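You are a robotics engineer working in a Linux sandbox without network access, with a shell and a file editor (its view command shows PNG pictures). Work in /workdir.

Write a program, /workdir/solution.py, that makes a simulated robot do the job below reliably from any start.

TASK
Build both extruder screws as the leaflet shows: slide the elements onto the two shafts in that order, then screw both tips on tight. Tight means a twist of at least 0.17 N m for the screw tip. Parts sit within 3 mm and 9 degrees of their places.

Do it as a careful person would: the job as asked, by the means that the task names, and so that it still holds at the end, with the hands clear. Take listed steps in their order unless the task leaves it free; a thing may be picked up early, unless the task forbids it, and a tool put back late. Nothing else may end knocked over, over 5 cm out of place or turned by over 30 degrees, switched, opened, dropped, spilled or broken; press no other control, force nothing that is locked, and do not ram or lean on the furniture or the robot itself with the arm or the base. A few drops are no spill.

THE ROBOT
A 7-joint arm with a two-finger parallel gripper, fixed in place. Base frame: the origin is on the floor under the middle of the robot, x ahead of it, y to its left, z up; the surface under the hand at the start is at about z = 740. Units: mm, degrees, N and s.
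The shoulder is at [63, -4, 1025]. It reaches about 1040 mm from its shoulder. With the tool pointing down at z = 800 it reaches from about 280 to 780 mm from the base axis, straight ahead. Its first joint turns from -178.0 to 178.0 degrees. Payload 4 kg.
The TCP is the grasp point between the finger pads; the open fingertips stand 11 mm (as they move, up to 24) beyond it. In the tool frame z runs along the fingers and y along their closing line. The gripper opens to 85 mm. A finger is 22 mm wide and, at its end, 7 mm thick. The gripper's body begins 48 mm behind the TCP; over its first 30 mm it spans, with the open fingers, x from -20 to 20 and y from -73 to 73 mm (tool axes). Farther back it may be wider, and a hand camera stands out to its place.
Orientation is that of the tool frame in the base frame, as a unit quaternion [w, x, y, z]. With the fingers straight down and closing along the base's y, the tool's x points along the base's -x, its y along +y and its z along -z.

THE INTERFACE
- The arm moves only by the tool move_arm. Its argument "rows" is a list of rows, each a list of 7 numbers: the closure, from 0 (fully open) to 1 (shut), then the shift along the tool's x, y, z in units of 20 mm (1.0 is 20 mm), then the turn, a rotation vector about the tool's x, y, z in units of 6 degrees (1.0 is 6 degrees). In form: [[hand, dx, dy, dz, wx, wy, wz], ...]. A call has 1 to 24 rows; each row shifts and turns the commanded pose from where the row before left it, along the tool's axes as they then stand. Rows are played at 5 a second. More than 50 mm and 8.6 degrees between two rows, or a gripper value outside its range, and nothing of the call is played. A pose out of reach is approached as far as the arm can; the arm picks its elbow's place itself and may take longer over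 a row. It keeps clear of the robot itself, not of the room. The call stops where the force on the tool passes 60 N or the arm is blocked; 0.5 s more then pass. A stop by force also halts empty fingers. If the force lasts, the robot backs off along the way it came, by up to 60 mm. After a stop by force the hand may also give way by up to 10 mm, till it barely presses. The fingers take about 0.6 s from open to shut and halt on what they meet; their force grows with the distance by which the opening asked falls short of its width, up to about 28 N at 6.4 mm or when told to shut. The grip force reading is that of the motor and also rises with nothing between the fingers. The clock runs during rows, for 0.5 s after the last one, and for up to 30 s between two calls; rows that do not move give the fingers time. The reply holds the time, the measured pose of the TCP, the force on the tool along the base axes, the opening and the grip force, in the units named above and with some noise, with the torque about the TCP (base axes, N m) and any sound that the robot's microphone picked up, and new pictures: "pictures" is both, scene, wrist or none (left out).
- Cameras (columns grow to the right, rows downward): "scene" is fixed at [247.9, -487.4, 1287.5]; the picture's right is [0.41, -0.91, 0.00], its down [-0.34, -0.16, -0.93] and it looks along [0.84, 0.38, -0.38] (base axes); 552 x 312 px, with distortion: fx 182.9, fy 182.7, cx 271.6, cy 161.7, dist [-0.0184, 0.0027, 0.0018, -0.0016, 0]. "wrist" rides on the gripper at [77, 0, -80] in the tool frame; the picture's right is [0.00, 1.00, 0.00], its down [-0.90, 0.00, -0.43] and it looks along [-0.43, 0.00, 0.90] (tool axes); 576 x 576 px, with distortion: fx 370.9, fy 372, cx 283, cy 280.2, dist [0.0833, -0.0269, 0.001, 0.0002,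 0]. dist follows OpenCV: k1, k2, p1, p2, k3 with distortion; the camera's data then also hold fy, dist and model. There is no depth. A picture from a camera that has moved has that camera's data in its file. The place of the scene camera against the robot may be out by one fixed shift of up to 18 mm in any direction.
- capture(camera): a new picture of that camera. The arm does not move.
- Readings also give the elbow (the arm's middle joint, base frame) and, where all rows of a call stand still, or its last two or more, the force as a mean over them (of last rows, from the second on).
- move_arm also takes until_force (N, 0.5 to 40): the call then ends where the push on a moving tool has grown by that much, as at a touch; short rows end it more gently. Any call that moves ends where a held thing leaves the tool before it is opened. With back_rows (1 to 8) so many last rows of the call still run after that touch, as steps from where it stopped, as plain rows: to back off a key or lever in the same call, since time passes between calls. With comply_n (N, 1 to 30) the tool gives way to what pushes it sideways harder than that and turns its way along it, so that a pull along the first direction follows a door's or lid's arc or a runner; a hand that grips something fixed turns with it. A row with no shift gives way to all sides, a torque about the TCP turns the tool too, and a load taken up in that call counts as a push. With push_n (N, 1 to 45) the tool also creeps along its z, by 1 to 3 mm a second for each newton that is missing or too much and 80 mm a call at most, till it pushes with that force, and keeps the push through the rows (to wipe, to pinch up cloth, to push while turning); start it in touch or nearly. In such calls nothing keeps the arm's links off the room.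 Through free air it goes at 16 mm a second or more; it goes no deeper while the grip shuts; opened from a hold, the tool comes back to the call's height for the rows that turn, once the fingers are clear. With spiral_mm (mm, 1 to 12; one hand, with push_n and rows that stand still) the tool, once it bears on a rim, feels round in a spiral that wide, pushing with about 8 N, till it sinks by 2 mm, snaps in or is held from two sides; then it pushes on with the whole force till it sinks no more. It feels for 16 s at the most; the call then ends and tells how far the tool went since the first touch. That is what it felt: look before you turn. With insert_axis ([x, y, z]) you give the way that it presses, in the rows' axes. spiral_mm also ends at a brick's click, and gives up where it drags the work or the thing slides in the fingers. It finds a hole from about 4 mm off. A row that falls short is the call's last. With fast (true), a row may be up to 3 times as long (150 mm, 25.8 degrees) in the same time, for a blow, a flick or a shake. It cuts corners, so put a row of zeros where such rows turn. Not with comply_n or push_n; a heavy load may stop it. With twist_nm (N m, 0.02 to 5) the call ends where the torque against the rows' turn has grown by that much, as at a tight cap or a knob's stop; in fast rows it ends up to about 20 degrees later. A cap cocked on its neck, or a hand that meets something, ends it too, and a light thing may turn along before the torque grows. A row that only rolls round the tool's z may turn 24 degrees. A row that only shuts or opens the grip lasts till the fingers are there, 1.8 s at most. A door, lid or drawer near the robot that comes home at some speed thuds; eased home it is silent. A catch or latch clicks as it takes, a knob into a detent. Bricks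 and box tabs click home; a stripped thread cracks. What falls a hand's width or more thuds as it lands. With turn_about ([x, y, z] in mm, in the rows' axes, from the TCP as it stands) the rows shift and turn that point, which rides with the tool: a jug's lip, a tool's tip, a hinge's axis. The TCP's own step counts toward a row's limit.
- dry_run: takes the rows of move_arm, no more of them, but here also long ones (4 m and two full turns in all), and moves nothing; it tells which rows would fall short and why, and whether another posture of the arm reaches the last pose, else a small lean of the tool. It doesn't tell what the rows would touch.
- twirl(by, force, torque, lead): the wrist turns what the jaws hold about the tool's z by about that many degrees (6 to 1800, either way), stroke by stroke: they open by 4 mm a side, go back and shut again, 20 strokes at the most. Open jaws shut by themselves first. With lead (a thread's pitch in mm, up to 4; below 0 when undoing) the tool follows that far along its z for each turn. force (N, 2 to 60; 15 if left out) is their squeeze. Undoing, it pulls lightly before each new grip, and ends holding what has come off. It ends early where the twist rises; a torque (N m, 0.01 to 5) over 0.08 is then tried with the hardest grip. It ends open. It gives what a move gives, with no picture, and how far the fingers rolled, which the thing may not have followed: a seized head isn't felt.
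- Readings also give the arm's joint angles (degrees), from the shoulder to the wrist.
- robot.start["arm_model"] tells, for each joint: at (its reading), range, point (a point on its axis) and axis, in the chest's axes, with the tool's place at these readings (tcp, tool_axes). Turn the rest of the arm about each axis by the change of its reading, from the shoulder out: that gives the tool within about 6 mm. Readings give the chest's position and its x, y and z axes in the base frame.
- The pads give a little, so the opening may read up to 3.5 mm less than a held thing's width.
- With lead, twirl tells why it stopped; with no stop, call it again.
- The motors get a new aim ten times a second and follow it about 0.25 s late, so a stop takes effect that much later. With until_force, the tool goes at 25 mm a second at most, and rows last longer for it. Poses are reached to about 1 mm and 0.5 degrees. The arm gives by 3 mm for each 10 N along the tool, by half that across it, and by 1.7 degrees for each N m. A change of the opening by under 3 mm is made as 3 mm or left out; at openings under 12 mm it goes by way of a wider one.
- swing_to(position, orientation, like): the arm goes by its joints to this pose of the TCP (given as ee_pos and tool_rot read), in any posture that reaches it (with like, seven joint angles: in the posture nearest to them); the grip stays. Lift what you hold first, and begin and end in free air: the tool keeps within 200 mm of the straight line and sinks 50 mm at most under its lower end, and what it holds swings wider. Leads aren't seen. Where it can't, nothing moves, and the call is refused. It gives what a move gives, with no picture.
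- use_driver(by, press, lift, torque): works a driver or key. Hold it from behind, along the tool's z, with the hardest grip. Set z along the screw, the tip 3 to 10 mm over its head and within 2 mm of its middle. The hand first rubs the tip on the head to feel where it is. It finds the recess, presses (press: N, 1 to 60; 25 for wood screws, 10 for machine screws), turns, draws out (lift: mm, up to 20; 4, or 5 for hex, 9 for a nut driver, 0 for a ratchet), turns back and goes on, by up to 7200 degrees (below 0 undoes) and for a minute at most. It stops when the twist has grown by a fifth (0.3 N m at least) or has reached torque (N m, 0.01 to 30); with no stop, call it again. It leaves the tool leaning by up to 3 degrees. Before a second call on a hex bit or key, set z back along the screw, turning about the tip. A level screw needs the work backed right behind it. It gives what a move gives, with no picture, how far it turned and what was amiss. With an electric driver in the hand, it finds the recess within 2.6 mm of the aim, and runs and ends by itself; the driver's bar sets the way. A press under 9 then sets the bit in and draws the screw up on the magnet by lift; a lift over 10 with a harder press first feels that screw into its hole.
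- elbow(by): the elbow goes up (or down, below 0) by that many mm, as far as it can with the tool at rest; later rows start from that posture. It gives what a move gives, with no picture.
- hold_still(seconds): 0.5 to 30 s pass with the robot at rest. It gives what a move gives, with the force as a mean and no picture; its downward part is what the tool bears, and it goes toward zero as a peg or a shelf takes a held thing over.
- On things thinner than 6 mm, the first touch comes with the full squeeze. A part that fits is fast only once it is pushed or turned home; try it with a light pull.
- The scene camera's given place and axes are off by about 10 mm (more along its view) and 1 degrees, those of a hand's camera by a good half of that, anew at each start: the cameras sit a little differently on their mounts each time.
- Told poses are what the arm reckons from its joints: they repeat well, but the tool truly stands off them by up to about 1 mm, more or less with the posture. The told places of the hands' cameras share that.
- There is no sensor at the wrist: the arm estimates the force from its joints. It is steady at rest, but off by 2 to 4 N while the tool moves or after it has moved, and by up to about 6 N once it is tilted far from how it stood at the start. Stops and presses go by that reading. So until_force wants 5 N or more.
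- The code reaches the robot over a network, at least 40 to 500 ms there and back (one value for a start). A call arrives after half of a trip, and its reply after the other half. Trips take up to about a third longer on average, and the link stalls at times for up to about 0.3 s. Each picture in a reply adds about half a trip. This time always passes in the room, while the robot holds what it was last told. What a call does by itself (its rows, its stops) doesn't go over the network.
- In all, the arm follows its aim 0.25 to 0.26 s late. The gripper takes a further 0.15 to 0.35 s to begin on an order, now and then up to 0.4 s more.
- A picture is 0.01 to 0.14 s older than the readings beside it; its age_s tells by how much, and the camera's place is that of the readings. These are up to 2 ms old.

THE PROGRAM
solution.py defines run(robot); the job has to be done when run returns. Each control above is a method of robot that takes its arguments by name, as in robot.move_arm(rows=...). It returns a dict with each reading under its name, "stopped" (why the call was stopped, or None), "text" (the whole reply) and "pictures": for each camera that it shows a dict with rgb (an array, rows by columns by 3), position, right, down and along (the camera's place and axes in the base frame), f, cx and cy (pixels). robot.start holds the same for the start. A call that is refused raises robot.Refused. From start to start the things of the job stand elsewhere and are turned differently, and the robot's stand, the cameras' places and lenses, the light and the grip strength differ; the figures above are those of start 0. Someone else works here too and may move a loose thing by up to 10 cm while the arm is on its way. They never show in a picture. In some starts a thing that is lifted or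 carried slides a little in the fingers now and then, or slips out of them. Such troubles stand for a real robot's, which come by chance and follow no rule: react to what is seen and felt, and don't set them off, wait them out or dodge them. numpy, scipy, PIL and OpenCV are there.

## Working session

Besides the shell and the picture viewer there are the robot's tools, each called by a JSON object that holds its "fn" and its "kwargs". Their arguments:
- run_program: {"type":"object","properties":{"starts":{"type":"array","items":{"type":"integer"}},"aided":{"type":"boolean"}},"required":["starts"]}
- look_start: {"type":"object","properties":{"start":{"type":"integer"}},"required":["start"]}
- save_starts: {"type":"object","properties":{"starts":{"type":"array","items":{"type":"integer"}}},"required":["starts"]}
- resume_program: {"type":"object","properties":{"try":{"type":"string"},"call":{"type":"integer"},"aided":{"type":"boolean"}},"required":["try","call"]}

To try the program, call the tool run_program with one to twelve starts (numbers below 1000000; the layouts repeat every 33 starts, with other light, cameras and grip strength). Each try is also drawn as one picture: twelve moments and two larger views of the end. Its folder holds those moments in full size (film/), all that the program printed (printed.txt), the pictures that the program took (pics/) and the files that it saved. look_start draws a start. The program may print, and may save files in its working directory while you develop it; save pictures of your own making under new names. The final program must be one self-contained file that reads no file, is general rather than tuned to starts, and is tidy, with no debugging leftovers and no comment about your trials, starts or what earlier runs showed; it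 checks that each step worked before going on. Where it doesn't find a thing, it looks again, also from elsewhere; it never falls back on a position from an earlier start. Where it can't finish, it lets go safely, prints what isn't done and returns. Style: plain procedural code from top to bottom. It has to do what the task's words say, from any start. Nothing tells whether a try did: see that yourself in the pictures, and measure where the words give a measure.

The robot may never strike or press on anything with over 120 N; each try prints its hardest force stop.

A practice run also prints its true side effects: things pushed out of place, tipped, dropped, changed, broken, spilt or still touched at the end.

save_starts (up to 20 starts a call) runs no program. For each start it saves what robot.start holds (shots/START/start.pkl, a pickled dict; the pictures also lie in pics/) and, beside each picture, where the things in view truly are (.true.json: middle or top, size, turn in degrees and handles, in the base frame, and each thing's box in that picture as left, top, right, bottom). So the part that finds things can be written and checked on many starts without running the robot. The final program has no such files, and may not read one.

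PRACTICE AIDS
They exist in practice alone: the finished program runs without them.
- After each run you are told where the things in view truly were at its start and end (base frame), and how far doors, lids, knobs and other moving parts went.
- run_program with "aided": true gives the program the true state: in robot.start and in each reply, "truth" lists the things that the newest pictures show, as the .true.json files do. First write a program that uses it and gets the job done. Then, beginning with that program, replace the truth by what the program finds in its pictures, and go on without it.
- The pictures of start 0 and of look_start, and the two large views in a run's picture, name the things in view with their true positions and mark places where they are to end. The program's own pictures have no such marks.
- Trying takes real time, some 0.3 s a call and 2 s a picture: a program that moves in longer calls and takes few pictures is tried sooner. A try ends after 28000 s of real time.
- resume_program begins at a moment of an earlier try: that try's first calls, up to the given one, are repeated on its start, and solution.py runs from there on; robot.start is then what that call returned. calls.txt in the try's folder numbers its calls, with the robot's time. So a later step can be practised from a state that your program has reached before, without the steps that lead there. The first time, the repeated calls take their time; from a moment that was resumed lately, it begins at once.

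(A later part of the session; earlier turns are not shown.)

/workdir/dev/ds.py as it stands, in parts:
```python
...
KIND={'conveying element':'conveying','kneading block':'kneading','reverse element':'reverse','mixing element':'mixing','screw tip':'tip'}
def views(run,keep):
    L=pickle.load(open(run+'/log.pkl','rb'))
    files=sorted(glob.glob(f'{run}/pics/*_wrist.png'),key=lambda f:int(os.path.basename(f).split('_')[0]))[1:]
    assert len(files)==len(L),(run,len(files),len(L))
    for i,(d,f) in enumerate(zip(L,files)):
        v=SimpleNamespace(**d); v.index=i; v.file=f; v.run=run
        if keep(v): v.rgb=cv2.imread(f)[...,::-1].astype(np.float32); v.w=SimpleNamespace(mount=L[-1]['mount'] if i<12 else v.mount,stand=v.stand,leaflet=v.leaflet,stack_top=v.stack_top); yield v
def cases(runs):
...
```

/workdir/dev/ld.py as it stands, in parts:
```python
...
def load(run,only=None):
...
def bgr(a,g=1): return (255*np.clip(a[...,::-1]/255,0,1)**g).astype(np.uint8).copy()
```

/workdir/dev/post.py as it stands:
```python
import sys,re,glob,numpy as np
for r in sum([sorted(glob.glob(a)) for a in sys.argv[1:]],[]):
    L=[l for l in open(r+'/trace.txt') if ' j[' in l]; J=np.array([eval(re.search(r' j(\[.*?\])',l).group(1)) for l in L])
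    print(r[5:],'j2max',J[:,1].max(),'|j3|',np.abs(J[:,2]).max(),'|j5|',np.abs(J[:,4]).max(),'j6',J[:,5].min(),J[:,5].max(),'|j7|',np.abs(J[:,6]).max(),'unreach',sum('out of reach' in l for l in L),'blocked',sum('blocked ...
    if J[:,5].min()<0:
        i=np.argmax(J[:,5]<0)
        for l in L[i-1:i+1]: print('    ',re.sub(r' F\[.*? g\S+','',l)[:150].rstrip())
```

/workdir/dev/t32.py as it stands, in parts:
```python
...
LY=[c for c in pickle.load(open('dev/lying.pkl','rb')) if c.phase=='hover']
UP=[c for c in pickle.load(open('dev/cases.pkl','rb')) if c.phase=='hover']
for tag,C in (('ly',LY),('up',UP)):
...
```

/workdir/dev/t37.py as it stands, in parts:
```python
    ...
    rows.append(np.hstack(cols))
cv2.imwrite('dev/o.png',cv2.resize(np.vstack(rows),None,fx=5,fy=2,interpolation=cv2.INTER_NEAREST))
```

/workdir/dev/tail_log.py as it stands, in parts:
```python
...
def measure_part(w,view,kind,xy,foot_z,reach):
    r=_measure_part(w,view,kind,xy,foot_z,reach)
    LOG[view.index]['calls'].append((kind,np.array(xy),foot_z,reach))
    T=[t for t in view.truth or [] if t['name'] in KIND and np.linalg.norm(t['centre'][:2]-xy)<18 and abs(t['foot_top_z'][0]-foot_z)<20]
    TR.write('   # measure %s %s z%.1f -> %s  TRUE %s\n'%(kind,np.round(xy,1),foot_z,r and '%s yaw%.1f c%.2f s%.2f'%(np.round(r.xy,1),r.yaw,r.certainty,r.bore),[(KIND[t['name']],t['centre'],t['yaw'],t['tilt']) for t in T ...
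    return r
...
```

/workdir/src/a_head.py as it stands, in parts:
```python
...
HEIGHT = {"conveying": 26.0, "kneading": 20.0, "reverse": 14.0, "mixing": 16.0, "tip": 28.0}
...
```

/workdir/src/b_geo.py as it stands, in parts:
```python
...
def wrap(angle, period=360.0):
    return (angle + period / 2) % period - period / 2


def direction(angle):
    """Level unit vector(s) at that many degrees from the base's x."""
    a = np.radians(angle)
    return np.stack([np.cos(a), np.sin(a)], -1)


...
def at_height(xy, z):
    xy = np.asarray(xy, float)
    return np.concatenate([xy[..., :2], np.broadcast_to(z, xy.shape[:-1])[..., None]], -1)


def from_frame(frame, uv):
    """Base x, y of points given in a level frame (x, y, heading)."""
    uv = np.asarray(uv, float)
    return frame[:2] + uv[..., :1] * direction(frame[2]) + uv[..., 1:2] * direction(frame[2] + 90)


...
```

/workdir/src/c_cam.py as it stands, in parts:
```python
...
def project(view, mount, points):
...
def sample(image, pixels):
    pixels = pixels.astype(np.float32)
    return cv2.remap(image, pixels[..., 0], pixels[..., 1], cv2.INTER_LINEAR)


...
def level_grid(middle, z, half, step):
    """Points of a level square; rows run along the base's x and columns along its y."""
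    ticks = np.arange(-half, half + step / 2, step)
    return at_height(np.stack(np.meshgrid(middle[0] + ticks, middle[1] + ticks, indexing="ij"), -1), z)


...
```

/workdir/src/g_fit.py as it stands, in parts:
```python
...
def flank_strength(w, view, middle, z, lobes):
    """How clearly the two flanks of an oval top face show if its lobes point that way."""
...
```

{"fn": "run_program", "kwargs": {"starts": [11,12,13,14,16,18], "aided": true}}

```text
start 11: the program ran to its end; ended at 360 s after 181 calls; force stops 0; side effects: none; picture: runs/032_start11/film.png
truly, at the start (base frame, mm): conveying element middle [731.0, -5.0, 753.0], turned -97.0 degrees; kneading block middle [491.0, -27.0, 750.0], turned -146.0 degrees; reverse element middle [734.0, 162.0, 747.0], turned -131.0 degrees; conveying element middle [568.0, 285.0, 753.0], turned 90.0 degrees; mixing element middle [495.0, 36.0, 748.0], turned -29.0 degrees; kneading block middle [594.0, 203.0, 750.0], turned -85.0 degrees; conveying element middle [677.0, 147.0, 753.0], turned -77.0 degrees; conveying element middle [543.0, -250.0, 753.0], turned 98.0 degrees; kneading block middle [756.0, -126.0, 750.0], turned -142.0 degrees; reverse element middle [620.0, -154.0, 747.0], turned -175.0 degrees; conveying element middle [632.0, 276.0, 753.0], turned 79.0 degrees; mixing element middle [553.0, -200.0, 748.0], turned 101.0 degrees; kneading block middle [732.0, -241.0, 750.0], turned -61.0 degrees; conveying element middle [691.0, -153.0, 753.0], turned -117.0 degrees; screw tip middle [733.0, 54.0, 754.0], turned 122.0 degrees; screw tip middle [629.0, -266.0, 754.0], turned -179.0 degrees
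truly, at the end (base frame, mm): conveying element middle [590.0, 45.0, 789.0], turned -91.0 degrees; kneading block middle [430.0, -182.0, 755.0], turned 171.0 degrees; reverse element middle [734.0, 162.0, 747.0], turned -131.0 degrees; conveying element middle [568.0, 285.0, 753.0], turned 90.0 degrees; mixing element middle [397.0, 224.0, 755.0], turned -6.0 degrees; kneading block middle [594.0, 203.0, 750.0], turned -85.0 degrees; conveying element middle [484.0, 177.0, 755.0], turned -150.0 degrees; conveying element middle [543.0, -250.0, 753.0], turned 98.0 degrees; kneading block middle [756.0, -126.0, 750.0], turned -142.0 degrees; conveying element middle [632.0, 276.0, 753.0], turned 79.0 degrees; mixing element middle [553.0, -200.0, 748.0], turned 101.0 degrees; kneading block middle [732.0, -241.0, 750.0], turned -61.0 degrees; conveying element middle [691.0, -153.0, 753.0], turned -117.0 degrees; screw tip middle [442.0, 124.0, 750.0], turned 42.0 degrees; screw tip middle [404.0, -269.0, 752.0], turned 68.0 degrees; leaflet middle [895.0, 19.0, 873.0], turned -92.0 degrees
Stopped: a conveying element hangs on shaft 1.
Not done: conveying on shaft 1; conveying on shaft 2; kneading on shaft 1; kneading on shaft 2; reverse on shaft 1; reverse on shaft 2; conveying on shaft 1; conveying on shaft 2; mixing on shaft 1; mixing on shaft 2; kneading on shaft 1; kneading on shaft 2; conveying on shaft 1; conveying on shaft 2; tip on shaft 1; tip on shaft 2

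start 12: the program ran to its end; ended at 352 s after 183 calls; force stops 0; side effects: none; picture: runs/032_start12/film.png
truly, at the start (base frame, mm): conveying element middle [693.0, -69.0, 753.0], turned -100.0 degrees; kneading block middle [476.0, 251.0, 750.0], turned 68.0 degrees; reverse element middle [363.0, 228.0, 747.0], turned 78.0 degrees; conveying element middle [574.0, 199.0, 753.0], turned -100.0 degrees; mixing element middle [432.0, 3.0, 748.0], turned 68.0 degrees; kneading block middle [634.0, 133.0, 750.0], turned -165.0 degrees; conveying element middle [460.0, 88.0, 753.0], turned -121.0 degrees; conveying element middle [574.0, -331.0, 753.0], turned 175.0 degrees; kneading block middle [388.0, 61.0, 750.0], turned -171.0 degrees; reverse element middle [397.0, -144.0, 747.0], turned -129.0 degrees; conveying element middle [608.0, -251.0, 753.0], turned -69.0 degrees; mixing element middle [692.0, 100.0, 748.0], turned -112.0 degrees; kneading block middle [506.0, -289.0, 750.0], turned 62.0 degrees; conveying element middle [611.0, -32.0, 753.0], turned -37.0 degrees; screw tip middle [434.0, -53.0, 754.0], turned 45.0 degrees; screw tip middle [444.0, -407.0, 754.0], turned 86.0 degrees
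truly, at the end (base frame, mm): conveying element middle [693.0, -69.0, 753.0], turned -100.0 degrees; kneading block middle [476.0, 251.0, 750.0], turned 68.0 degrees; reverse element middle [363.0, 228.0, 747.0], turned 78.0 degrees; conveying element middle [313.0, 612.0, 753.0], turned -74.0 degrees; mixing element middle [473.0, -212.0, 755.0], turned 4.0 degrees; kneading block middle [634.0, 133.0, 750.0], turned -165.0 degrees; conveying element middle [554.0, 290.0, 754.0], turned 35.0 degrees; conveying element middle [574.0, -331.0, 753.0], turned 175.0 degrees; kneading block middle [426.0, 157.0, 755.0], turned 13.0 degrees; reverse element middle [382.0, -244.0, 754.0], turned 164.0 degrees; conveying element middle [540.0, 45.0, 789.0], turned -90.0 degrees; mixing element middle [692.0, 100.0, 748.0], turned -112.0 degrees; kneading block middle [506.0, -289.0, 750.0], turned 62.0 degrees; conveying element middle [611.0, -32.0, 753.0], turned -37.0 degrees; screw tip middle [576.0, 214.0, 752.0], turned 23.0 degrees; screw tip middle [444.0, -407.0, 754.0], turned 86.0 degrees
Stopped: a conveying element hangs on shaft 1.
Not done: conveying on shaft 1; conveying on shaft 2; kneading on shaft 1; kneading on shaft 2; reverse on shaft 1; reverse on shaft 2; conveying on shaft 1; conveying on shaft 2; mixing on shaft 1; mixing on shaft 2; kneading on shaft 1; kneading on shaft 2; conveying on shaft 1; conveying on shaft 2; tip on shaft 1; tip on shaft 2

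start 13: the program ran to its end; ended at 362 s after 195 calls; force stops 0; side effects: none; picture: runs/032_start13/film.png
truly, at the start (base frame, mm): conveying element middle [727.0, 248.0, 753.0], turned -126.0 degrees; kneading block middle [622.0, 409.0, 750.0], turned 180.0 degrees; reverse element middle [661.0, 234.0, 747.0], turned 169.0 degrees; conveying element middle [595.0, 202.0, 753.0], turned -13.0 degrees; mixing element middle [412.0, 334.0, 748.0], turned 85.0 degrees; kneading block middle [738.0, 66.0, 750.0], turned -117.0 degrees; conveying element middle [683.0, -168.0, 753.0], turned -104.0 degrees; conveying element middle [791.0, -17.0, 753.0], turned 40.0 degrees; kneading block middle [559.0, -155.0, 750.0], turned -104.0 degrees; reverse element middle [464.0, 89.0, 747.0], turned 50.0 degrees; conveying element middle [801.0, -161.0, 753.0], turned 41.0 degrees; mixing element middle [615.0, -191.0, 748.0], turned -70.0 degrees; kneading block middle [552.0, -79.0, 750.0], turned -167.0 degrees; conveying element middle [732.0, 9.0, 753.0], turned -67.0 degrees; screw tip middle [792.0, 233.0, 754.0], turned 97.0 degrees; screw tip middle [745.0, -123.0, 754.0], turned 178.0 degrees
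truly, at the end (base frame, mm): conveying element middle [727.0, 248.0, 753.0], turned -126.0 degrees; kneading block middle [622.0, 409.0, 750.0], turned 180.0 degrees; reverse element middle [661.0, 234.0, 747.0], turned 169.0 degrees; conveying element middle [549.0, 250.0, 755.0], turned 53.0 degrees; mixing element middle [412.0, 334.0, 748.0], turned 85.0 degrees; kneading block middle [738.0, 66.0, 750.0], turned -117.0 degrees; conveying element middle [640.0, 95.0, 789.0], turned 90.0 degrees; conveying element middle [791.0, -17.0, 753.0], turned 40.0 degrees; kneading block middle [559.0, -155.0, 750.0], turned -104.0 degrees; reverse element middle [484.0, 8.0, 755.0], turned 29.0 degrees; conveying element middle [801.0, -161.0, 753.0], turned 41.0 degrees; mixing element middle [469.0, -184.0, 755.0], turned 113.0 degrees; kneading block middle [498.0, -96.0, 755.0], turned -153.0 degrees; conveying element middle [732.0, 9.0, 753.0], turned -67.0 degrees; screw tip middle [483.0, 183.0, 750.0], turned -128.0 degrees; screw tip middle [541.0, -248.0, 752.0], turned 160.0 degrees
Stopped: a conveying element hangs on shaft 1.
Not done: conveying on shaft 1; conveying on shaft 2; kneading on shaft 1; kneading on shaft 2; reverse on shaft 1; reverse on shaft 2; conveying on shaft 1; conveying on shaft 2; mixing on shaft 1; mixing on shaft 2; kneading on shaft 1; kneading on shaft 2; conveying on shaft 1; conveying on shaft 2; tip on shaft 1; tip on shaft 2

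start 14: the program ran to its end; ended at 1329 s after 623 calls; force stops 0; side effects: none; picture: runs/032_start14/film.png
truly, at the start (base frame, mm): conveying element middle [492.0, 148.0, 753.0], turned 89.0 degrees; kneading block middle [682.0, 215.0, 750.0], turned 92.0 degrees; reverse element middle [758.0, 177.0, 747.0], turned -81.0 degrees; conveying element middle [606.0, 142.0, 753.0], turned 8.0 degrees; mixing element middle [524.0, -73.0, 748.0], turned -156.0 degrees; conveying element middle [477.0, 47.0, 753.0], turned 175.0 degrees; conveying element middle [549.0, -133.0, 753.0], turned -164.0 degrees; kneading block middle [785.0, -211.0, 750.0], turned 68.0 degrees; reverse element middle [508.0, -9.0, 747.0], turned -77.0 degrees; conveying element middle [536.0, -244.0, 753.0], turned 55.0 degrees; mixing element middle [755.0, -53.0, 748.0], turned 85.0 degrees; kneading block middle [814.0, -269.0, 750.0], turned 15.0 degrees; conveying element middle [668.0, -154.0, 753.0], turned -135.0 degrees; screw tip middle [748.0, 81.0, 754.0], turned -130.0 degrees; screw tip middle [704.0, -228.0, 754.0], turned 133.0 degrees
truly, at the end (base frame, mm): conveying element middle [640.0, 45.0, 911.0], turned 85.0 degrees; kneading block middle [640.0, -45.0, 888.0], turned 27.0 degrees; reverse element middle [640.0, 45.0, 829.0], turned -92.0 degrees; conveying element middle [640.0, -45.0, 849.0], turned 87.0 degrees; mixing element middle [640.0, -45.0, 870.0], turned -92.0 degrees; kneading block middle [640.0, 45.0, 812.0], turned -91.0 degrees; conveying element middle [640.0, -45.0, 911.0], turned 86.0 degrees; conveying element middle [640.0, 45.0, 849.0], turned 87.0 degrees; kneading block middle [640.0, -45.0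, 812.0], turned 89.0 degrees; reverse element middle [640.0, -45.0, 829.0], turned 87.0 degrees; conveying element middle [640.0, 45.0, 789.0], turned 89.0 degrees; mixing element middle [640.0, 45.0, 870.0], turned -33.0 degrees; kneading block middle [640.0, 45.0, 888.0], turned 86.0 degrees; conveying element middle [640.0, -45.0, 789.0], turned -91.0 degrees; screw tip middle [640.0, -45.0, 938.0], turned 37.0 degrees; screw tip middle [640.0, 45.0, 938.0], turned 90.0 degrees
Both screws are built and their tips are tight.

start 16: the program ran to its end; ended at 941 s after 485 calls; force stops 0; side effects: none; picture: runs/032_start16/film.png
truly, at the start (base frame, mm): conveying element middle [751.0, 23.0, 753.0], turned -173.0 degrees; kneading block middle [736.0, -146.0, 750.0], turned -140.0 degrees; reverse element middle [715.0, 199.0, 747.0], turned 21.0 degrees; conveying element middle [414.0, 229.0, 753.0], turned 130.0 degrees; mixing element middle [474.0, 32.0, 748.0], turned 83.0 degrees; kneading block middle [460.0, 93.0, 750.0], turned 100.0 degrees; conveying element middle [603.0, 215.0, 753.0], turned -173.0 degrees; conveying element middle [644.0, -292.0, 753.0], turned -71.0 degrees; kneading block middle [623.0, -363.0, 750.0], turned -38.0 degrees; reverse element middle [549.0, 5.0, 747.0], turned -86.0 degrees; conveying element middle [796.0, -160.0, 753.0], turned 43.0 degrees; mixing element middle [750.0, -311.0, 748.0], turned -137.0 degrees; kneading block middle [742.0, -35.0, 750.0], turned -119.0 degrees; conveying element middle [666.0, -218.0, 753.0], turned 12.0 degrees; screw tip middle [717.0, 294.0, 754.0], turned 174.0 degrees; screw tip middle [442.0, -195.0, 754.0], turned 12.0 degrees
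truly, at the end (base frame, mm): conveying element middle [640.0, 45.0, 789.0], turned 90.0 degrees; kneading block middle [640.0, 45.0, 812.0], turned -90.0 degrees; reverse element middle [640.0, 45.0, 829.0], turned -89.0 degrees; conveying element middle [453.0, 254.0, 755.0], turned -173.0 degrees; mixing element middle [640.0, -45.0, 870.0], turned 150.0 degrees; conveying element middle [602.0, 208.0, 755.0], turned 25.0 degrees; conveying element middle [640.0, -45.0, 849.0], turned 90.0 degrees; kneading block middle [640.0, -45.0, 812.0], turned 90.0 degrees; reverse element middle [640.0, -45.0, 829.0], turned -92.0 degrees; conveying element middle [640.0, 45.0, 849.0], turned -90.0 degrees; mixing element middle [640.0, 45.0, 870.0], turned 150.0 degrees; kneading block middle [640.0, 45.0, 888.0], turned 30.0 degrees; conveying element middle [640.0, -45.0, 789.0], turned 90.0 degrees; screw tip middle [421.0, -173.0, 752.0], turned 137.0 degrees; leaflet middle [939.0, 60.0, 873.0], turned -87.0 degrees
Stopped: no kneading part was found within reach.
Not done: kneading on shaft 2; conveying on shaft 1; conveying on shaft 2; tip on shaft 1; tip on shaft 2

start 18: the program ran to its end; ended at 1873 s after 774 calls; force stops 0; side effects: none; picture: runs/032_start18/film.png
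truly, at the start (base frame, mm): conveying element middle [767.0, 214.0, 753.0], turned 127.0 degrees; kneading block middle [493.0, -109.0, 750.0], turned 17.0 degrees; reverse element middle [741.0, -106.0, 747.0], turned 134.0 degrees; conveying element middle [639.0, 106.0, 753.0], turned 90.0 degrees; mixing element middle [476.0, 47.0, 748.0], turned -99.0 degrees; kneading block middle [498.0, -21.0, 750.0], turned -153.0 degrees; conveying element middle [688.0, 171.0, 753.0], turned 135.0 degrees; conveying element middle [680.0, -191.0, 753.0], turned -36.0 degrees; kneading block middle [602.0, -432.0, 750.0], turned 140.0 degrees; reverse element middle [547.0, -249.0, 747.0], turned -41.0 degrees; conveying element middle [762.0, 21.0, 753.0], turned 64.0 degrees; mixing element middle [702.0, -316.0, 748.0], turned 108.0 degrees; kneading block middle [547.0, -156.0, 750.0], turned 24.0 degrees; conveying element middle [494.0, -366.0, 753.0], turned 1.0 degrees; screw tip middle [514.0, 253.0, 754.0], turned -70.0 degrees; screw tip middle [445.0, -218.0, 754.0], turned 134.0 degrees
truly, at the end (base frame, mm): conveying element middle [640.0, -5.0, 911.0], turned 87.0 degrees; kneading block middle [640.0, -95.0, 812.0], turned 89.0 degrees; reverse element middle [640.0, -5.0, 829.0], turned 89.0 degrees; conveying element middle [640.0, -95.0, 911.0], turned -94.0 degrees; mixing element middle [640.0, -95.0, 870.0], turned 148.0 degrees; kneading block middle [640.0, -95.0, 888.0], turned 87.0 degrees; conveying element middle [640.0, -95.0, 849.0], turned 88.0 degrees; conveying element middle [640.0, -5.0, 849.0], turned -91.0 degrees; kneading block middle [640.0, -5.0, 812.0], turned 89.0 degrees; reverse element middle [640.0, -95.0,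 829.0], turned -93.0 degrees; conveying element middle [640.0, -5.0, 789.0], turned 89.0 degrees; mixing element middle [640.0, -5.0, 870.0], turned 149.0 degrees; kneading block middle [640.0, -5.0, 888.0], turned -92.0 degrees; conveying element middle [640.0, -95.0, 789.0], turned 89.0 degrees; screw tip middle [640.0, -95.0, 938.0], turned -69.0 degrees; screw tip middle [640.0, -5.0, 938.0], turned -44.0 degrees
Both screws are built and their tips are tight.
```

```bash
cd /workdir && for s in 11 12 13 14 16 18; do echo == $s; grep "new_foot" runs/032_start$s/trace.txt | awk '{printf "%s/%s ",$3,$4} END{print ""}'; done; python3 - <<'E'
import pickle
for s in (14,16,18):
    L=pickle.load(open(f'/workdir/runs/032_start{s}/log.pkl','rb'))
    v=[v for v in L if 'look_at_shafts' in v['tag']][-1]
    print(s,[(t['name'][:4],t['centre'][1],t['centre'][2],t['yaw'],t['tilt']) for t in v['truth'] if t['centre'][2]>770 and t['name']!='leaflet'])
E
sed -n '/HARNESS END/,$p' runs/032_start14/trace.txt | grep "#" | grep -v "new_foot\|slide_down\|fit_part" | cut -c1-170 | grep -A12 "choose_part kneading" | tail -32
```

```text
== 11
806.0/seat776 845.0/seat776 846.0/seat776 
== 12
831.0/seat776 848.0/seat776 850.0/seat776 
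== 13
846.0/seat776 810.0/seat776 846.0/seat776 
== 14
776.0/seat776 776.0/seat776 802.0/seat802 802.0/seat802 822.0/seat822 822.0/seat822 836.0/seat836 836.0/seat836 862.0/seat862 862.0/seat862 878.0/seat878 878.0/seat878 898.0/seat898 898.0/seat898 
== 16
776.0/seat776 847.0/seat776 776.0/seat776 802.0/seat802 802.0/seat802 822.0/seat822 822.0/seat822 836.0/seat836 836.0/seat836 862.0/seat862 862.0/seat862 878.0/seat878 
== 18
776.0/seat776 776.0/seat776 802.0/seat802 802.0/seat802 822.0/seat822 822.0/seat822 836.0/seat836 836.0/seat836 862.0/seat862 862.0/seat862 878.0/seat878 878.0/seat878 898.0/seat898 898.0/seat898 
14 [('conv', 45.0, 911.0, 89.0, 0), ('knea', -45.0, 888.0, 30.0, 180), ('reve', 45.0, 829.0, -90.0, 0), ('conv', -45.0, 849.0, 90.0, 0), ('mixi', -45.0, 870.0, -90.0, 180), ('knea', 45.0, 812.0, -90.0, 0), ('conv', -45.0, 911.0, 90.0, 0), ('conv', 45.0, 849.0, 90.0, 0), ('knea', -45.0, 812.0, 90.0, 0), ('reve', -45.0, 829.0, 88.0, 0), ('conv', 45.0, 789.0, 90.0, 0), ('mixi', 45.0, 870.0, -30.0, 0), ('knea', 45.0, 888.0, 90.0, 0), ('conv', -45.0, 789.0, -90.0, 0)]
16 [('conv', 45.0, 789.0, 90.0, 0), ('knea', 45.0, 812.0, -90.0, 0), ('reve', 45.0, 829.0, -89.0, 0), ('mixi', -45.0, 870.0, 150.0, 180), ('conv', -45.0, 849.0, 90.0, 0), ('knea', -45.0, 812.0, 90.0, 0), ('reve', -45.0, 829.0, -92.0, 180), ('conv', 45.0, 849.0, -90.0, 0), ('mixi', 45.0, 870.0, 150.0, 0), ('knea', 45.0, 888.0, 30.0, 180), ('conv', -45.0, 789.0, 90.0, 0)]
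18 [('conv', -5.0, 911.0, 90.0, 0), ('knea', -95.0, 812.0, 90.0, 0), ('reve', -5.0, 829.0, 90.0, 0), ('conv', -95.0, 911.0, -90.0, 0), ('mixi', -95.0, 870.0, 150.0, 180), ('knea', -95.0, 888.0, 91.0, 0), ('conv', -95.0, 849.0, 90.0, 0), ('conv', -5.0, 849.0, -89.0, 0), ('knea', -5.0, 812.0, 90.0, 0), ('reve', -95.0, 829.0, -91.0, 0), ('conv', -5.0, 789.0, 90.0, 0), ('mixi', -5.0, 870.0, 151.0, 0), ('knea', -5.0, 888.0, -89.0, 0), ('conv', -95.0, 789.0, 90.0, 0)]
   # measure kneading [ 784.8 -212.4] z964.8 -> [ 784.7 -213.1] yaw67.1 c0.50 s0.40  TRUE [('kneading', [785.0, -213.0, 975.0], 67.0, 0)]
   # choose_part reverse [ 449. -211.] doubt1.3 h-93 t35->35 back0.0 cost0.3 direct1
   # measure reverse [ 450.  -211.3] z740.0 -> None  TRUE [('reverse', [449.0, -212.0, 755.0], -28.0, 90)]
   # measure_lying namespace(xy=array([ 449.47369763, -211.85358711]), axis=np.float64(60.0))
   # pick h60 t43->-40 back0.0 cost2.6 direct0
   # choose_part reverse [757. 177.] doubt2.2 h-21 t35->35 back0.0 cost0.1 direct1
   # measure reverse [757.5 176.3] z740.0 -> [757.3 175.8] yaw97.2 c0.29 s0.44  TRUE [('reverse', [758.0, 177.0, 747.0], -81.0, 0)]
   # measure reverse [757.3 175.8] z740.0 -> [757.3 176.8] yaw98.8 c0.38 s0.47  TRUE [('reverse', [758.0, 177.0, 747.0], -81.0, 0)]
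   # pick h-36 t35->35 back0.0 cost0.1 direct1
--
   # choose_part kneading [ 815. -270.] doubt1.2 h-20 t35->35 back0.0 cost0.0 direct1
   # measure kneading [ 815. -269.] z740.0 -> [ 814.7 -270.6] yaw16.4 c0.16 s0.29  TRUE [('kneading', [814.0, -269.0, 750.0], 15.0, 0)]
   # measure kneading [ 814.7 -270.6] z740.0 -> [ 813.4 -269.8] yaw14.8 c0.33 s0.40  TRUE [('kneading', [814.0, -269.0, 750.0], 15.0, 0)]
   # pick h-15 t35->35 back0.0 cost0.1 direct1
   # measure kneading [ 813.9 -269.9] z963.6 -> [ 813.  -270.2] yaw14.6 c0.31 s0.41  TRUE [('kneading', [814.0, -270.0, 974.0], 15.0, 0)]
   # choose_part kneading [442. 246.] doubt1.5 h-32 t35->35 back0.0 cost0.2 direct1
   # measure kneading [442.5 246.1] z740.0 -> None  TRUE [('kneading', [442.0, 246.0, 755.0], 60.0, 90)]
   # measure_lying namespace(xy=array([442.31046229, 246.04173689]), axis=np.float64(148.0))
   # pick h-32 t43->-40 back-0.0 cost2.2 direct0
   # choose_part kneading [442. 257.] doubt5.0 h-31 t35->35 back0.0 cost0.2 direct1
   # measure kneading [440.9 256.3] z740.0 -> [439.5 255.4] yaw132.0 c0.28 s0.26  TRUE [('kneading', [440.0, 256.0, 750.0], 71.0, 180)]
   # measure kneading [439.5 255.4] z740.0 -> [439.5 255.3] yaw131.6 c0.25 s0.46  TRUE [('kneading', [440.0, 256.0, 750.0], 71.0, 180)]
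   # pick h94 t35->35 back0.0 cost0.4 direct1
   # measure kneading [438.7 256.5] z963.6 -> [438.5 256.6] yaw131.1 c0.33 s0.44  TRUE [('kneading', [439.0, 257.0, 974.0], 71.0, 180)]
   # choose_part conveying [502. 176.] doubt1.4 h-38 t35->35 back0.0 cost0.2 direct1
   # measure conveying [501.7 175.6] z740.0 -> [501.9 175.7] yaw124.9 c0.39 s0.46  TRUE [('conveying', [502.0, 176.0, 753.0], 126.0, 0)]
   # measure conveying [501.9 175.7] z740.0 -> [501.6 174.8] yaw126.6 c0.28 s0.43  TRUE [('conveying', [502.0, 176.0, 753.0], 126.0, 0)]
   # pick h82 t35->35 back0.0 cost0.2 direct1
   # measure conveying [500.9 174.1] z964.1 -> [501.1 173.9] yaw127.2 c0.23 s0.45  TRUE [('conveying', [502.0, 175.0, 978.0], 127.0, 0)]
   # choose_part conveying [ 288. -203.] doubt1.9 h-127 t35->35 back0.0 cost0.6 direct1
   # pick None
   # choose_part conveying [463.  68.] doubt1.4 h90 t35->35 back4.0 cost1.5 direct1
```

```bash
cd /workdir && cat > dev/t38.py <<'E'
from ds import *
ims=[];lab=[]
for run in ['runs/032_start14','runs/032_start16','runs/032_start18']:
    for v in views(run,lambda v:v.calls and v.tag[0]=='pick' and v.tcp[2]<900):
        kind,xy,z,reach=v.calls[0]
        T=[t for t in v.truth if t['name'] in KIND and np.linalg.norm(t['centre'][:2]-xy)<10]
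        if not T: continue
        t=T[0]
        if t['tilt']<170 and sum(l==(kind,0) for l in lab)>=2: continue
        if kind=='tip': continue
        lab.append((kind,t['tilt']))
        fr=np.array([*t['centre'][:2],t['yaw']]); g=level_grid((0,0),0,24,.2)[...,:2]
        im=bgr(sample(v.rgb,project(v,v.w.mount,at_height(from_frame(fr,g),740+HEIGHT[kind]))),.7)
        cv2.putText(im,'%s %d'%(kind,t['tilt']),(3,16),0,.55,(0,0,255),2); ims.append(im)
o=sorted(range(len(ims)),key=lambda i:lab[i]); ims=[ims[i] for i in o]
while len(ims)%5: ims.append(ims[0]*0)
cv2.imwrite('dev/o.png',np.vstack([np.hstack(ims[i:i+5]) for i in range(0,len(ims),5)]))
E
python3 dev/t38.py
```

```text
(no output)
```

View /workdir/dev/o.png

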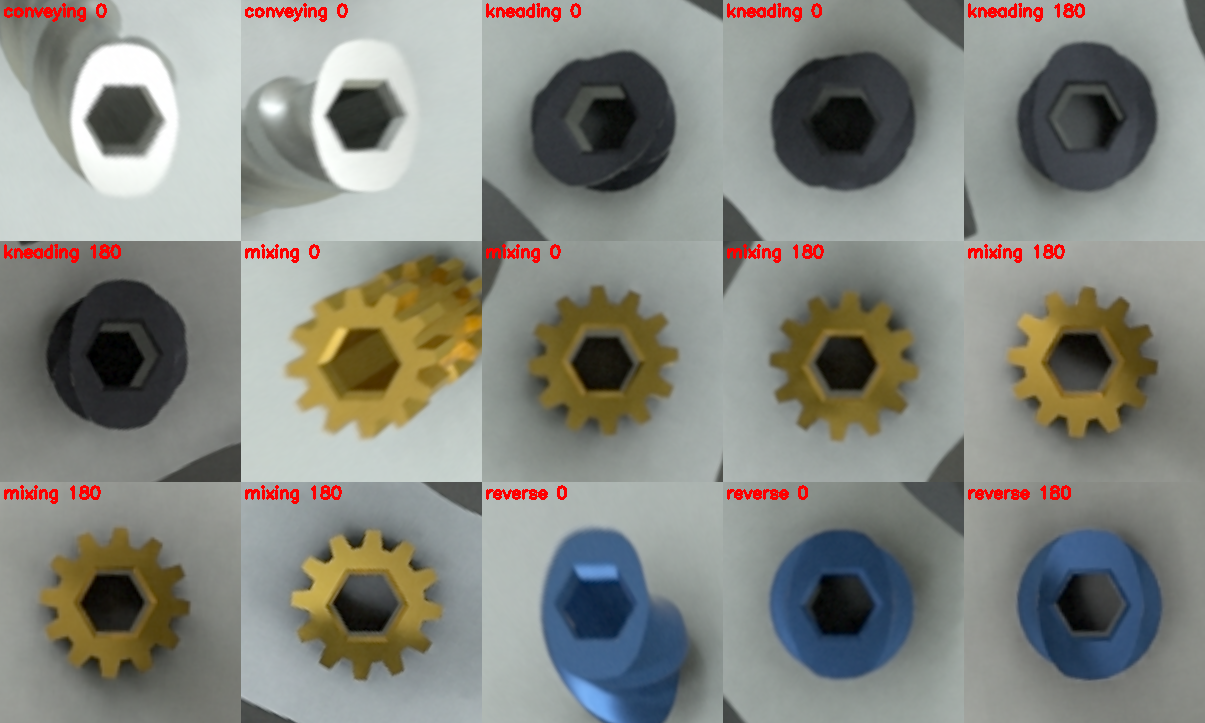

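```bash
cd /workdir && cat > dev/t39.py <<'E'
from ds import *
C=[]
for run in sorted(glob.glob('runs/032_*')+glob.glob('runs/026_*')):
    for v in views(run,lambda v:v.calls and v.calls[0][0] in('kneading','mixing')):
        kind,xy,z,reach=v.calls[0]
        T=[t for t in v.truth if t['name'] in KIND and np.linalg.norm(t['centre'][:2]-xy)<10 and abs(t['foot_top_z'][0]-z)<10 and t['tilt'] in(0,180)]
        if not T: continue
        v.rgb=v.rgb.astype(np.uint8); t=T[0]; v.truth=None
        C.append(SimpleNamespace(v=v,kind=kind,guess=xy,z=z,reach=reach,yaw=t['yaw'],tilt=t['tilt'],phase='hand' if z>800 else 'hover' if v.tcp[2]>950 else 'near'))
pickle.dump(C,open('dev/flip.pkl','wb')); print(len(C))
E
python3 dev/t39.py; cat > dev/t40.py <<'E'
from ld import *
R={}
for c in pickle.load(open('dev/flip.pkl','rb')):
    v=c.v; v.rgb=v.rgb.astype(np.float32); r=measure_part(v.w,v,c.kind,c.guess,c.z,c.reach); top=c.z+HEIGHT[c.kind]
    if r is None: continue
    if c.kind=='kneading':
        up,fl=(max(flank_strength(v.w,v,r.xy,top,r.yaw+a+o) for a in(0,60,120)) for o in(-45,0)); val=up-fl
    else:
        a=np.arange(0,360,2.); P=at_height(r.xy+np.array([12.6,13.2,13.8])[:,None,None]*direction(r.yaw+a),top)
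        s=np.log(sample(v.rgb,project(v,v.w.mount,P))+10); y=(s[...,0]-s[...,2]).mean(0)
        val=np.degrees(np.angle(np.sum(y*np.exp(12j*np.radians(a)))))/12
    R.setdefault((c.kind,c.phase,c.tilt),[]).append(val); v.rgb=None
for k in sorted(R): a=np.array(R[k]); print(k,len(a),np.percentile(a,[0,5,50,95,100]).round(2))
E
python3 dev/t40.py
```

```text
284
('kneading', 'hand', 0) 52 [-0.07  0.04  0.15  0.24  0.28]
('kneading', 'hand', 180) 2 [-0.2  -0.2  -0.13 -0.06 -0.06]
('kneading', 'hover', 0) 64 [-0.05 -0.03  0.05  0.13  0.14]
('kneading', 'hover', 180) 2 [-0.1  -0.1  -0.06 -0.01 -0.01]
('kneading', 'near', 0) 62 [-0.03  0.03  0.14  0.22  0.32]
('kneading', 'near', 180) 2 [-0.21 -0.21 -0.18 -0.15 -0.14]
('mixing', 'hand', 0) 25 [4.23 4.36 4.91 5.39 5.56]
('mixing', 'hand', 180) 3 [-5.11 -5.09 -4.96 -4.63 -4.59]
('mixing', 'hover', 0) 32 [-12.63  -9.22   5.03   6.29   7.35]
('mixing', 'hover', 180) 4 [-5.96 -5.9  -5.33 -4.06 -3.88]
('mixing', 'near', 0) 32 [-11.72  -9.83   5.02   6.05   6.32]
('mixing', 'near', 180) 4 [-5.07 -5.06 -4.92 -4.37 -4.28]
```

```bash
cd /workdir && cat > dev/t41.py <<'E'
from ld import *
def fs(w,view,shade,middle,z,lobes,span,d,sm,r0,r1):
    around=np.arange(-span,span+1,3.); radius=r0-r1*np.cos(np.radians(2*around))
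    outward=direction(lobes+np.array([[90.],[270.]])+around)
    i,o=(sample(shade,project(view,w.mount,at_height(middle+(radius[:,None]+out)*outward,z))) for out in(-d,d))
    e=np.abs(gaussian_filter1d(i-o,sm,mode='nearest')); return np.mean(e/(e+.05))
V={'base':(45,.7,3,12.4,2.1),'d.4':(45,.4,3,12.4,2.1),'s60':(60,.5,3,12.4,2.1),'s60sm6':(60,.5,6,12.4,2.1),'r12.6':(54,.5,4,12.6,2.1),'r12.2':(54,.5,4,12.2,2.1),'r1':(54,.5,4,12.6,2.4),'r2':(54,.5,4,12.3,1.9)}
R={}; prof=[]
for c in pickle.load(open('dev/flip.pkl','rb')):
    if c.kind!='kneading' or c.phase=='hover': continue
    v=c.v; v.rgb=v.rgb.astype(np.float32); r=measure_part(v.w,v,c.kind,c.guess,c.z,c.reach); top=c.z+20
    if r is None: continue
    shade=np.log(cv2.GaussianBlur(v.rgb.mean(-1),(0,0),.6)+15); true=c.yaw+wrap(r.yaw-c.yaw,60)-(45 if c.tilt==0 else 0)
    for k,p in V.items():
        f=lambda a:fs(v.w,v,shade,r.xy,top,true+a,*p)
        R.setdefault((k,c.phase),[]).append([f(0)-max(f(-15),f(45),f(105)),f(0)-max(f(15),f(-45),f(75))])
    a=np.arange(0,180,2.); rr=np.arange(8,17,.1)
    im=sum(np.abs(np.gradient(sample(shade,project(v,v.w.mount,at_height(r.xy+rr[:,None,None]*direction(true+a+h),top))),axis=0)) for h in(0,180)); prof.append(im/(im+.02))
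    v.rgb=None
for k in R: a=np.array(R[k]); print(k,len(a),np.percentile(a[:,0],[0,2,10,50]).round(2),np.percentile(a[:,1],[0,2,10,50]).round(2))
P=np.mean(prof,0); cv2.imwrite('dev/o.png',cv2.resize((255*(P-P.min())/np.ptp(P)).astype(np.uint8),None,fx=8,fy=5))
print([(int(a),round(8+.1*np.argmax(P[10:,i])+1,1)) for i,a in enumerate(np.arange(0,180,2.)) if i%5==0])
E
python3 dev/t41.py
```

```text
('base', 'near') 64 [-0.03 -0.01  0.06  0.14] [-0.05  0.01  0.05  0.14]
('d.4', 'near') 64 [-0.06 -0.05  0.1   0.19] [-0.07 -0.04  0.08  0.19]
('s60', 'near') 64 [-0.01  0.03  0.11  0.21] [-0.02  0.    0.1   0.19]
('s60sm6', 'near') 64 [-0.02 -0.01  0.08  0.18] [-0.07 -0.02  0.07  0.16]
('r12.6', 'near') 64 [-0.05  0.02  0.08  0.17] [-0.02  0.03  0.07  0.16]
('r12.2', 'near') 64 [-0.    0.04  0.12  0.22] [-0.01  0.03  0.08  0.17]
('r1', 'near') 64 [-0.06  0.03  0.1   0.19] [-0.04 -0.02  0.08  0.18]
('r2', 'near') 64 [-0.05 -0.02  0.11  0.2 ] [-0.06 -0.01  0.09  0.18]
('base', 'hand') 54 [-0.07  0.02  0.06  0.15] [-0.    0.01  0.06  0.14]
('d.4', 'hand') 54 [-0.03  0.07  0.14  0.23] [-0.    0.07  0.12  0.22]
('s60', 'hand') 54 [0.03 0.03 0.12 0.21] [-0.01  0.07  0.1   0.18]
('s60sm6', 'hand') 54 [-0.01  0.02  0.06  0.17] [-0.02  0.    0.08  0.15]
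('r12.6', 'hand') 54 [-0.08  0.02  0.07  0.17] [-0.07 -0.01  0.05  0.15]
('r12.2', 'hand') 54 [-0.01  0.08  0.11  0.21] [-0.01  0.08  0.1   0.18]
('r1', 'hand') 54 [-0.11  0.01  0.09  0.2 ] [-0.03 -0.02  0.09  0.18]
('r2', 'hand') 54 [-0.03 -0.    0.11  0.19] [-0.03  0.04  0.1   0.16]
[(0, np.float64(14.8)), (10, np.float64(14.7)), (20, np.float64(14.6)), (30, np.float64(13.8)), (40, np.float64(12.8)), (50, np.float64(12.1)), (60, np.float64(11.3)), (70, np.float64(14.2)), (80, np.float64(13.4)), (90, np.float64(13.4)), (100, np.float64(13.4)), (110, np.float64(13.6)), (120, np.float64(14.0)), (130, np.float64(14.1)), (140, np.float64(14.0)), (150, np.float64(14.1)), (160, np.float64(14.6)), (170, np.float64(14.8))]
```

View /workdir/dev/o.png

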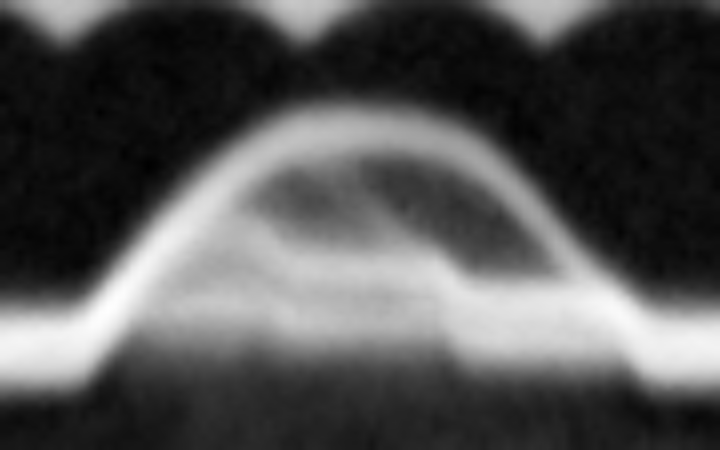

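```bash
cd /workdir && cat > dev/t41.py <<'E'
from ld import *
def fs(w,view,shade,middle,z,lobes,span,d,sm,r0,k):
    around=np.arange(-span,span+1,3.); radius=r0+.00094*around**2
    outward=direction(lobes+np.array([[90.],[270.]])+around)
    i,o=(sample(shade,project(view,w.mount,at_height(middle+(radius[:,None]+out)*outward,z))) for out in(-d,d))
    e=np.abs(gaussian_filter1d(i-o,sm,mode='nearest')); return np.mean(e/(e+k))
V={'a':(63,.45,3,10.5,.05),'b':(63,.3,3,10.5,.05),'c':(63,.45,3,10.35,.05),'d':(63,.45,1.5,10.4,.05),'e':(54,.45,3,10.4,.05),'f':(63,.45,3,10.4,.025),'g':(63,.45,3,10.2,.05)}
R={}; Q={}
C=[c for c in pickle.load(open('dev/flip.pkl','rb')) if c.kind=='kneading']
for c in pickle.load(open('dev/cases.pkl','rb')):
    if c.kind in('conveying','reverse') and c.phase!='shaft': c.reach=6; c.z=c.tz; c.guess=c.xy; C.append(c)
for c in C:
    v=c.v; v.rgb=v.rgb.astype(np.float32); r=measure_part(v.w,v,c.kind,c.guess,c.z,c.reach); top=c.z+HEIGHT[c.kind]
    if r is None: continue
    shade=np.log(cv2.GaussianBlur(v.rgb.mean(-1),(0,0),.6)+15); true=c.yaw+wrap(r.yaw-c.yaw,60)-(45 if c.tilt==0 and c.kind=='kneading' else 0)
    for k,p in list(V.items())+[('old',None)]:
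        f=(lambda a:fs(v.w,v,shade,r.xy,top,true+a,*p)) if p else (lambda a:flank_strength(v.w,v,r.xy,top,true+a))
        if c.kind=='kneading' and c.phase!='hover': R.setdefault(k,[]).append([f(0)-max(f(-15),f(45),f(105)),f(0)-max(f(15),f(-45),f(75))])
        Q.setdefault((c.kind,k),[]).append([f(0)-max(f(60),f(120)),['hover','near','hand'].index(c.phase)])
    v.rgb=None
for k in R: a=np.array(R[k]); print(k,len(a),np.percentile(a[:,0],[0,2,10,50]).round(2),np.percentile(a[:,1],[0,2,10,50]).round(2))
for k in Q: a=np.array(Q[k]); print(k,*[np.percentile(a[a[:,1]==i,0],[0,5,50]).round(2) for i in range(3)])
E
python3 dev/t41.py
```

```text
a 118 [-0.01  0.    0.08  0.16] [-0.03  0.01  0.09  0.15]
b 118 [-0.01  0.01  0.09  0.19] [-0.03  0.02  0.1   0.18]
c 118 [0.02 0.04 0.1  0.19] [-0.    0.04  0.1   0.17]
d 118 [0.02 0.05 0.13 0.21] [0.   0.05 0.12 0.2 ]
e 118 [-0.03  0.03  0.12  0.22] [-0.05  0.02  0.11  0.19]
f 118 [0.01 0.03 0.08 0.16] [-0.03  0.01  0.08  0.14]
g 118 [0.05 0.07 0.1  0.19] [0.04 0.06 0.09 0.17]
old 118 [-0.07 -0.01  0.06  0.14] [-0.05  0.    0.05  0.14]
('kneading', 'a') [0.04 0.11 0.17] [0.05 0.1  0.23] [0.07 0.11 0.23]
('kneading', 'b') [0.04 0.09 0.15] [0.05 0.11 0.23] [0.08 0.13 0.25]
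('kneading', 'c') [0.02 0.1  0.17] [0.08 0.1  0.24] [0.07 0.13 0.23]
('kneading', 'd') [0.04 0.12 0.2 ] [0.1  0.13 0.27] [0.1  0.17 0.27]
('kneading', 'e') [0.06 0.14 0.25] [0.08 0.17 0.33] [0.11 0.17 0.33]
('kneading', 'f') [0.02 0.11 0.19] [0.07 0.09 0.22] [0.07 0.11 0.21]
('kneading', 'g') [0.   0.09 0.18] [0.08 0.1  0.22] [0.05 0.11 0.21]
('kneading', 'old') [0.08 0.16 0.28] [0.09 0.13 0.32] [0.07 0.13 0.31]
('conveying', 'a') [0.07 0.11 0.26] [0.1  0.23 0.34] [0.19 0.2  0.31]
('conveying', 'b') [0.06 0.1  0.23] [0.11 0.22 0.35] [0.22 0.23 0.36]
('conveying', 'c') [0.04 0.11 0.26] [0.11 0.22 0.34] [0.19 0.2  0.3 ]
('conveying', 'd') [0.06 0.13 0.26] [0.14 0.25 0.36] [0.22 0.22 0.34]
('conveying', 'e') [0.07 0.15 0.29] [0.11 0.26 0.4 ] [0.19 0.23 0.36]
('conveying', 'f') [0.07 0.13 0.29] [0.1  0.21 0.31] [0.17 0.17 0.27]
('conveying', 'g') [-0.    0.09  0.26] [0.1  0.17 0.34] [0.18 0.19 0.27]
('conveying', 'old') [0.08 0.15 0.32] [0.1  0.22 0.34] [0.12 0.14 0.29]
('reverse', 'a') [0.23 0.23 0.32] [0.1  0.12 0.22] [0.17 0.17 0.27]
('reverse', 'b') [0.2  0.21 0.3 ] [0.11 0.14 0.24] [0.2  0.21 0.31]
('reverse', 'c') [0.24 0.24 0.33] [0.13 0.15 0.23] [0.16 0.16 0.25]
('reverse', 'd') [0.25 0.25 0.35] [0.14 0.16 0.27] [0.2  0.21 0.3 ]
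('reverse', 'e') [0.35 0.35 0.44] [0.19 0.19 0.32] [0.22 0.24 0.36]
('reverse', 'f') [0.26 0.26 0.33] [0.1  0.12 0.21] [0.13 0.14 0.23]
('reverse', 'g') [0.24 0.24 0.34] [0.13 0.14 0.22] [0.11 0.13 0.25]
('reverse', 'old') [0.37 0.38 0.44] [0.13 0.15 0.25] [0.12 0.16 0.32]
```

```bash
cd /workdir && python3 dev/post.py 'runs/032_*'; python3 - <<'E'
import pickle,numpy as np
for s in (16,12,14):
    L=pickle.load(open(f'/workdir/runs/032_start{s}/log.pkl','rb')); print(s); last=set()
    for i,v in enumerate(L):
        for t in v['truth'] or []:
            if t['name']=='leaflet' or t['tilt'] in(0,180) and t['centre'][2]>700: continue
            k=(t['name'][:4],round(t['centre'][0]/12),round(t['centre'][1]/12))
            if k not in last: print('  ',i,v['n'],v['tag'][:2],t['name'],t['centre'],t['yaw'],t['tilt']); last.add(k)
E
grep "LAID\|thud" runs/032_start16/trace.txt | cut -c1-150;  grep "choose_part kneading" runs/032_start16/trace.txt
```

```text
032_start11 j2max 79 |j3| 69 |j5| 53 j6 5 96 |j7| 154 unreach 0 blocked 0 thud 0
032_start12 j2max 78 |j3| 106 |j5| 44 j6 15 93 |j7| 149 unreach 0 blocked 0 thud 1
032_start13 j2max 82 |j3| 78 |j5| 68 j6 -2 98 |j7| 173 unreach 0 blocked 0 thud 0
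     81  descend<come_near t149.0 r124.8 [448.4, -189.3, 808.7] h22 t58 j[-103, 76, -60, 128, 16, 0, 81]
     82  lower<set_aside t152.8 r127.7 [450.2, -190.4, 763.5] h23 t58 j[-102, 82, -56, 126, 19, -2, 84] {'until_force': 8}
032_start14 j2max 83 |j3| 100 |j5| 66 j6 7 102 |j7| 162 unreach 0 blocked 0 thud 0
032_start16 j2max 77 |j3| 86 |j5| 83 j6 2 96 |j7| 165 unreach 0 blocked 0 thud 3
032_start18 j2max 84 |j3| 83 |j5| 60 j6 -7 99 |j7| 159 unreach 0 blocked 0 thud 0
     63  travel<hover t130.0 r100.8 [417.6, -242.6, 991.7] h-81 t35 j[22, 14, 42, 116, 34, 42, -88]
     64  descend<come_near t132.5 r104.1 [418.8, -243.5, 809.0] h-81 t58 j[46, 74, 64, 132, 33, -2, -127]
16
   14 41 ['pick', 'survey'] conveying element [453.0, 254.0, 755.0] -173.0 90
   16 53 ['pick', 'survey'] kneading block [161.0, 109.0, 56.0] 82.0 0
   18 67 ['pick', 'survey'] screw tip [421.0, -173.0, 752.0] 137.0 90
   20 80 ['pick', 'survey'] reverse element [464.0, 118.0, 755.0] -140.0 90
   22 93 ['pick', 'survey'] mixing element [456.0, 39.0, 755.0] 153.0 90
   24 107 ['pick', 'survey'] conveying element [602.0, 208.0, 755.0] 25.0 90
   26 120 ['look_from_above', 'survey'] screw tip [475.0, 341.0, 750.0] -97.0 121
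12
   14 42 ['pick', 'survey'] conveying element [554.0, 290.0, 754.0] 35.0 90
   16 57 ['pick', 'survey'] kneading block [426.0, 157.0, 755.0] 13.0 90
   20 80 ['pick', 'survey'] reverse element [382.0, -244.0, 754.0] 164.0 90
   22 93 ['pick', 'survey'] mixing element [473.0, -212.0, 755.0] 4.0 90
   26 117 ['look_from_above', 'survey'] screw tip [576.0, 214.0, 752.0] 23.0 89
14
   14 41 ['pick', 'survey'] conveying element [456.0, 77.0, 755.0] 169.0 90
   16 56 ['pick', 'survey'] kneading block [442.0, 246.0, 755.0] 60.0 90
   18 70 ['pick', 'survey'] screw tip [442.0, -123.0, 750.0] -77.0 121
   20 84 ['pick', 'survey'] reverse element [449.0, -212.0, 755.0] -28.0 90
   22 97 ['pick', 'survey'] mixing element [466.0, -312.0, 755.0] -72.0 90
   24 111 ['pick', 'survey'] conveying element [501.0, 151.0, 755.0] 60.0 90
   26 125 ['look_from_above', 'survey'] screw tip [461.0, -25.0, 750.0] 119.0 121
   109 582 ['measure_in_hand', 'screw_tip'] screw tip [429.0, -130.0, 980.0] -49.0 1
   # LAID conveying [450. 243.]
49  descend<come_near t86.9 r65.8 [477.7, 111.5, 884.5] h62 t58 F[5.1, -0.8, 0.6] Tz0.71 w0.0 g28.8 j[-53, 48, -44, 130, -83, 27, 164]  stopped in row
50  rise<pick t88.9 r67.8 [477.3, 111.9, 992.8] h61 t35 F[1.4, -0.9, 0.3] Tz0.09 w0.0 g28.7 j[-16, 12, -10, 115, -43, 47, 97]   ['heard: thud']
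   # LAID tip [ 419. -176.]
   # LAID reverse [483. 121.]
   # LAID mixing [459.  28.]
   # LAID conveying [598. 217.]
   # LAID tip [474. 347.]
202  rise<pick t390.2 r336.1 [739.8, -29.5, 992.7] h-68 t35 F[2.1, -1.0, -0.9] Tz-0.07 w0.0 g29.2 j[15, 49, 7, 51, 30, 74, -85]  stopped in row 5: the
   # choose_part kneading [743. -35.] doubt1.2 h-68 t35->35 back0.0 cost0.3 direct1
   # choose_part kneading [ 738. -146.] doubt1.7 h28 t35->35 back0.0 cost0.1 direct1
   # choose_part kneading [ 625. -363.] doubt1.7 h-73 t35->35 back0.0 cost0.1 direct1
   # choose_part kneading [730.  13.] doubt1.4 h71 t28->28 back0.0 cost1.0 direct1
```

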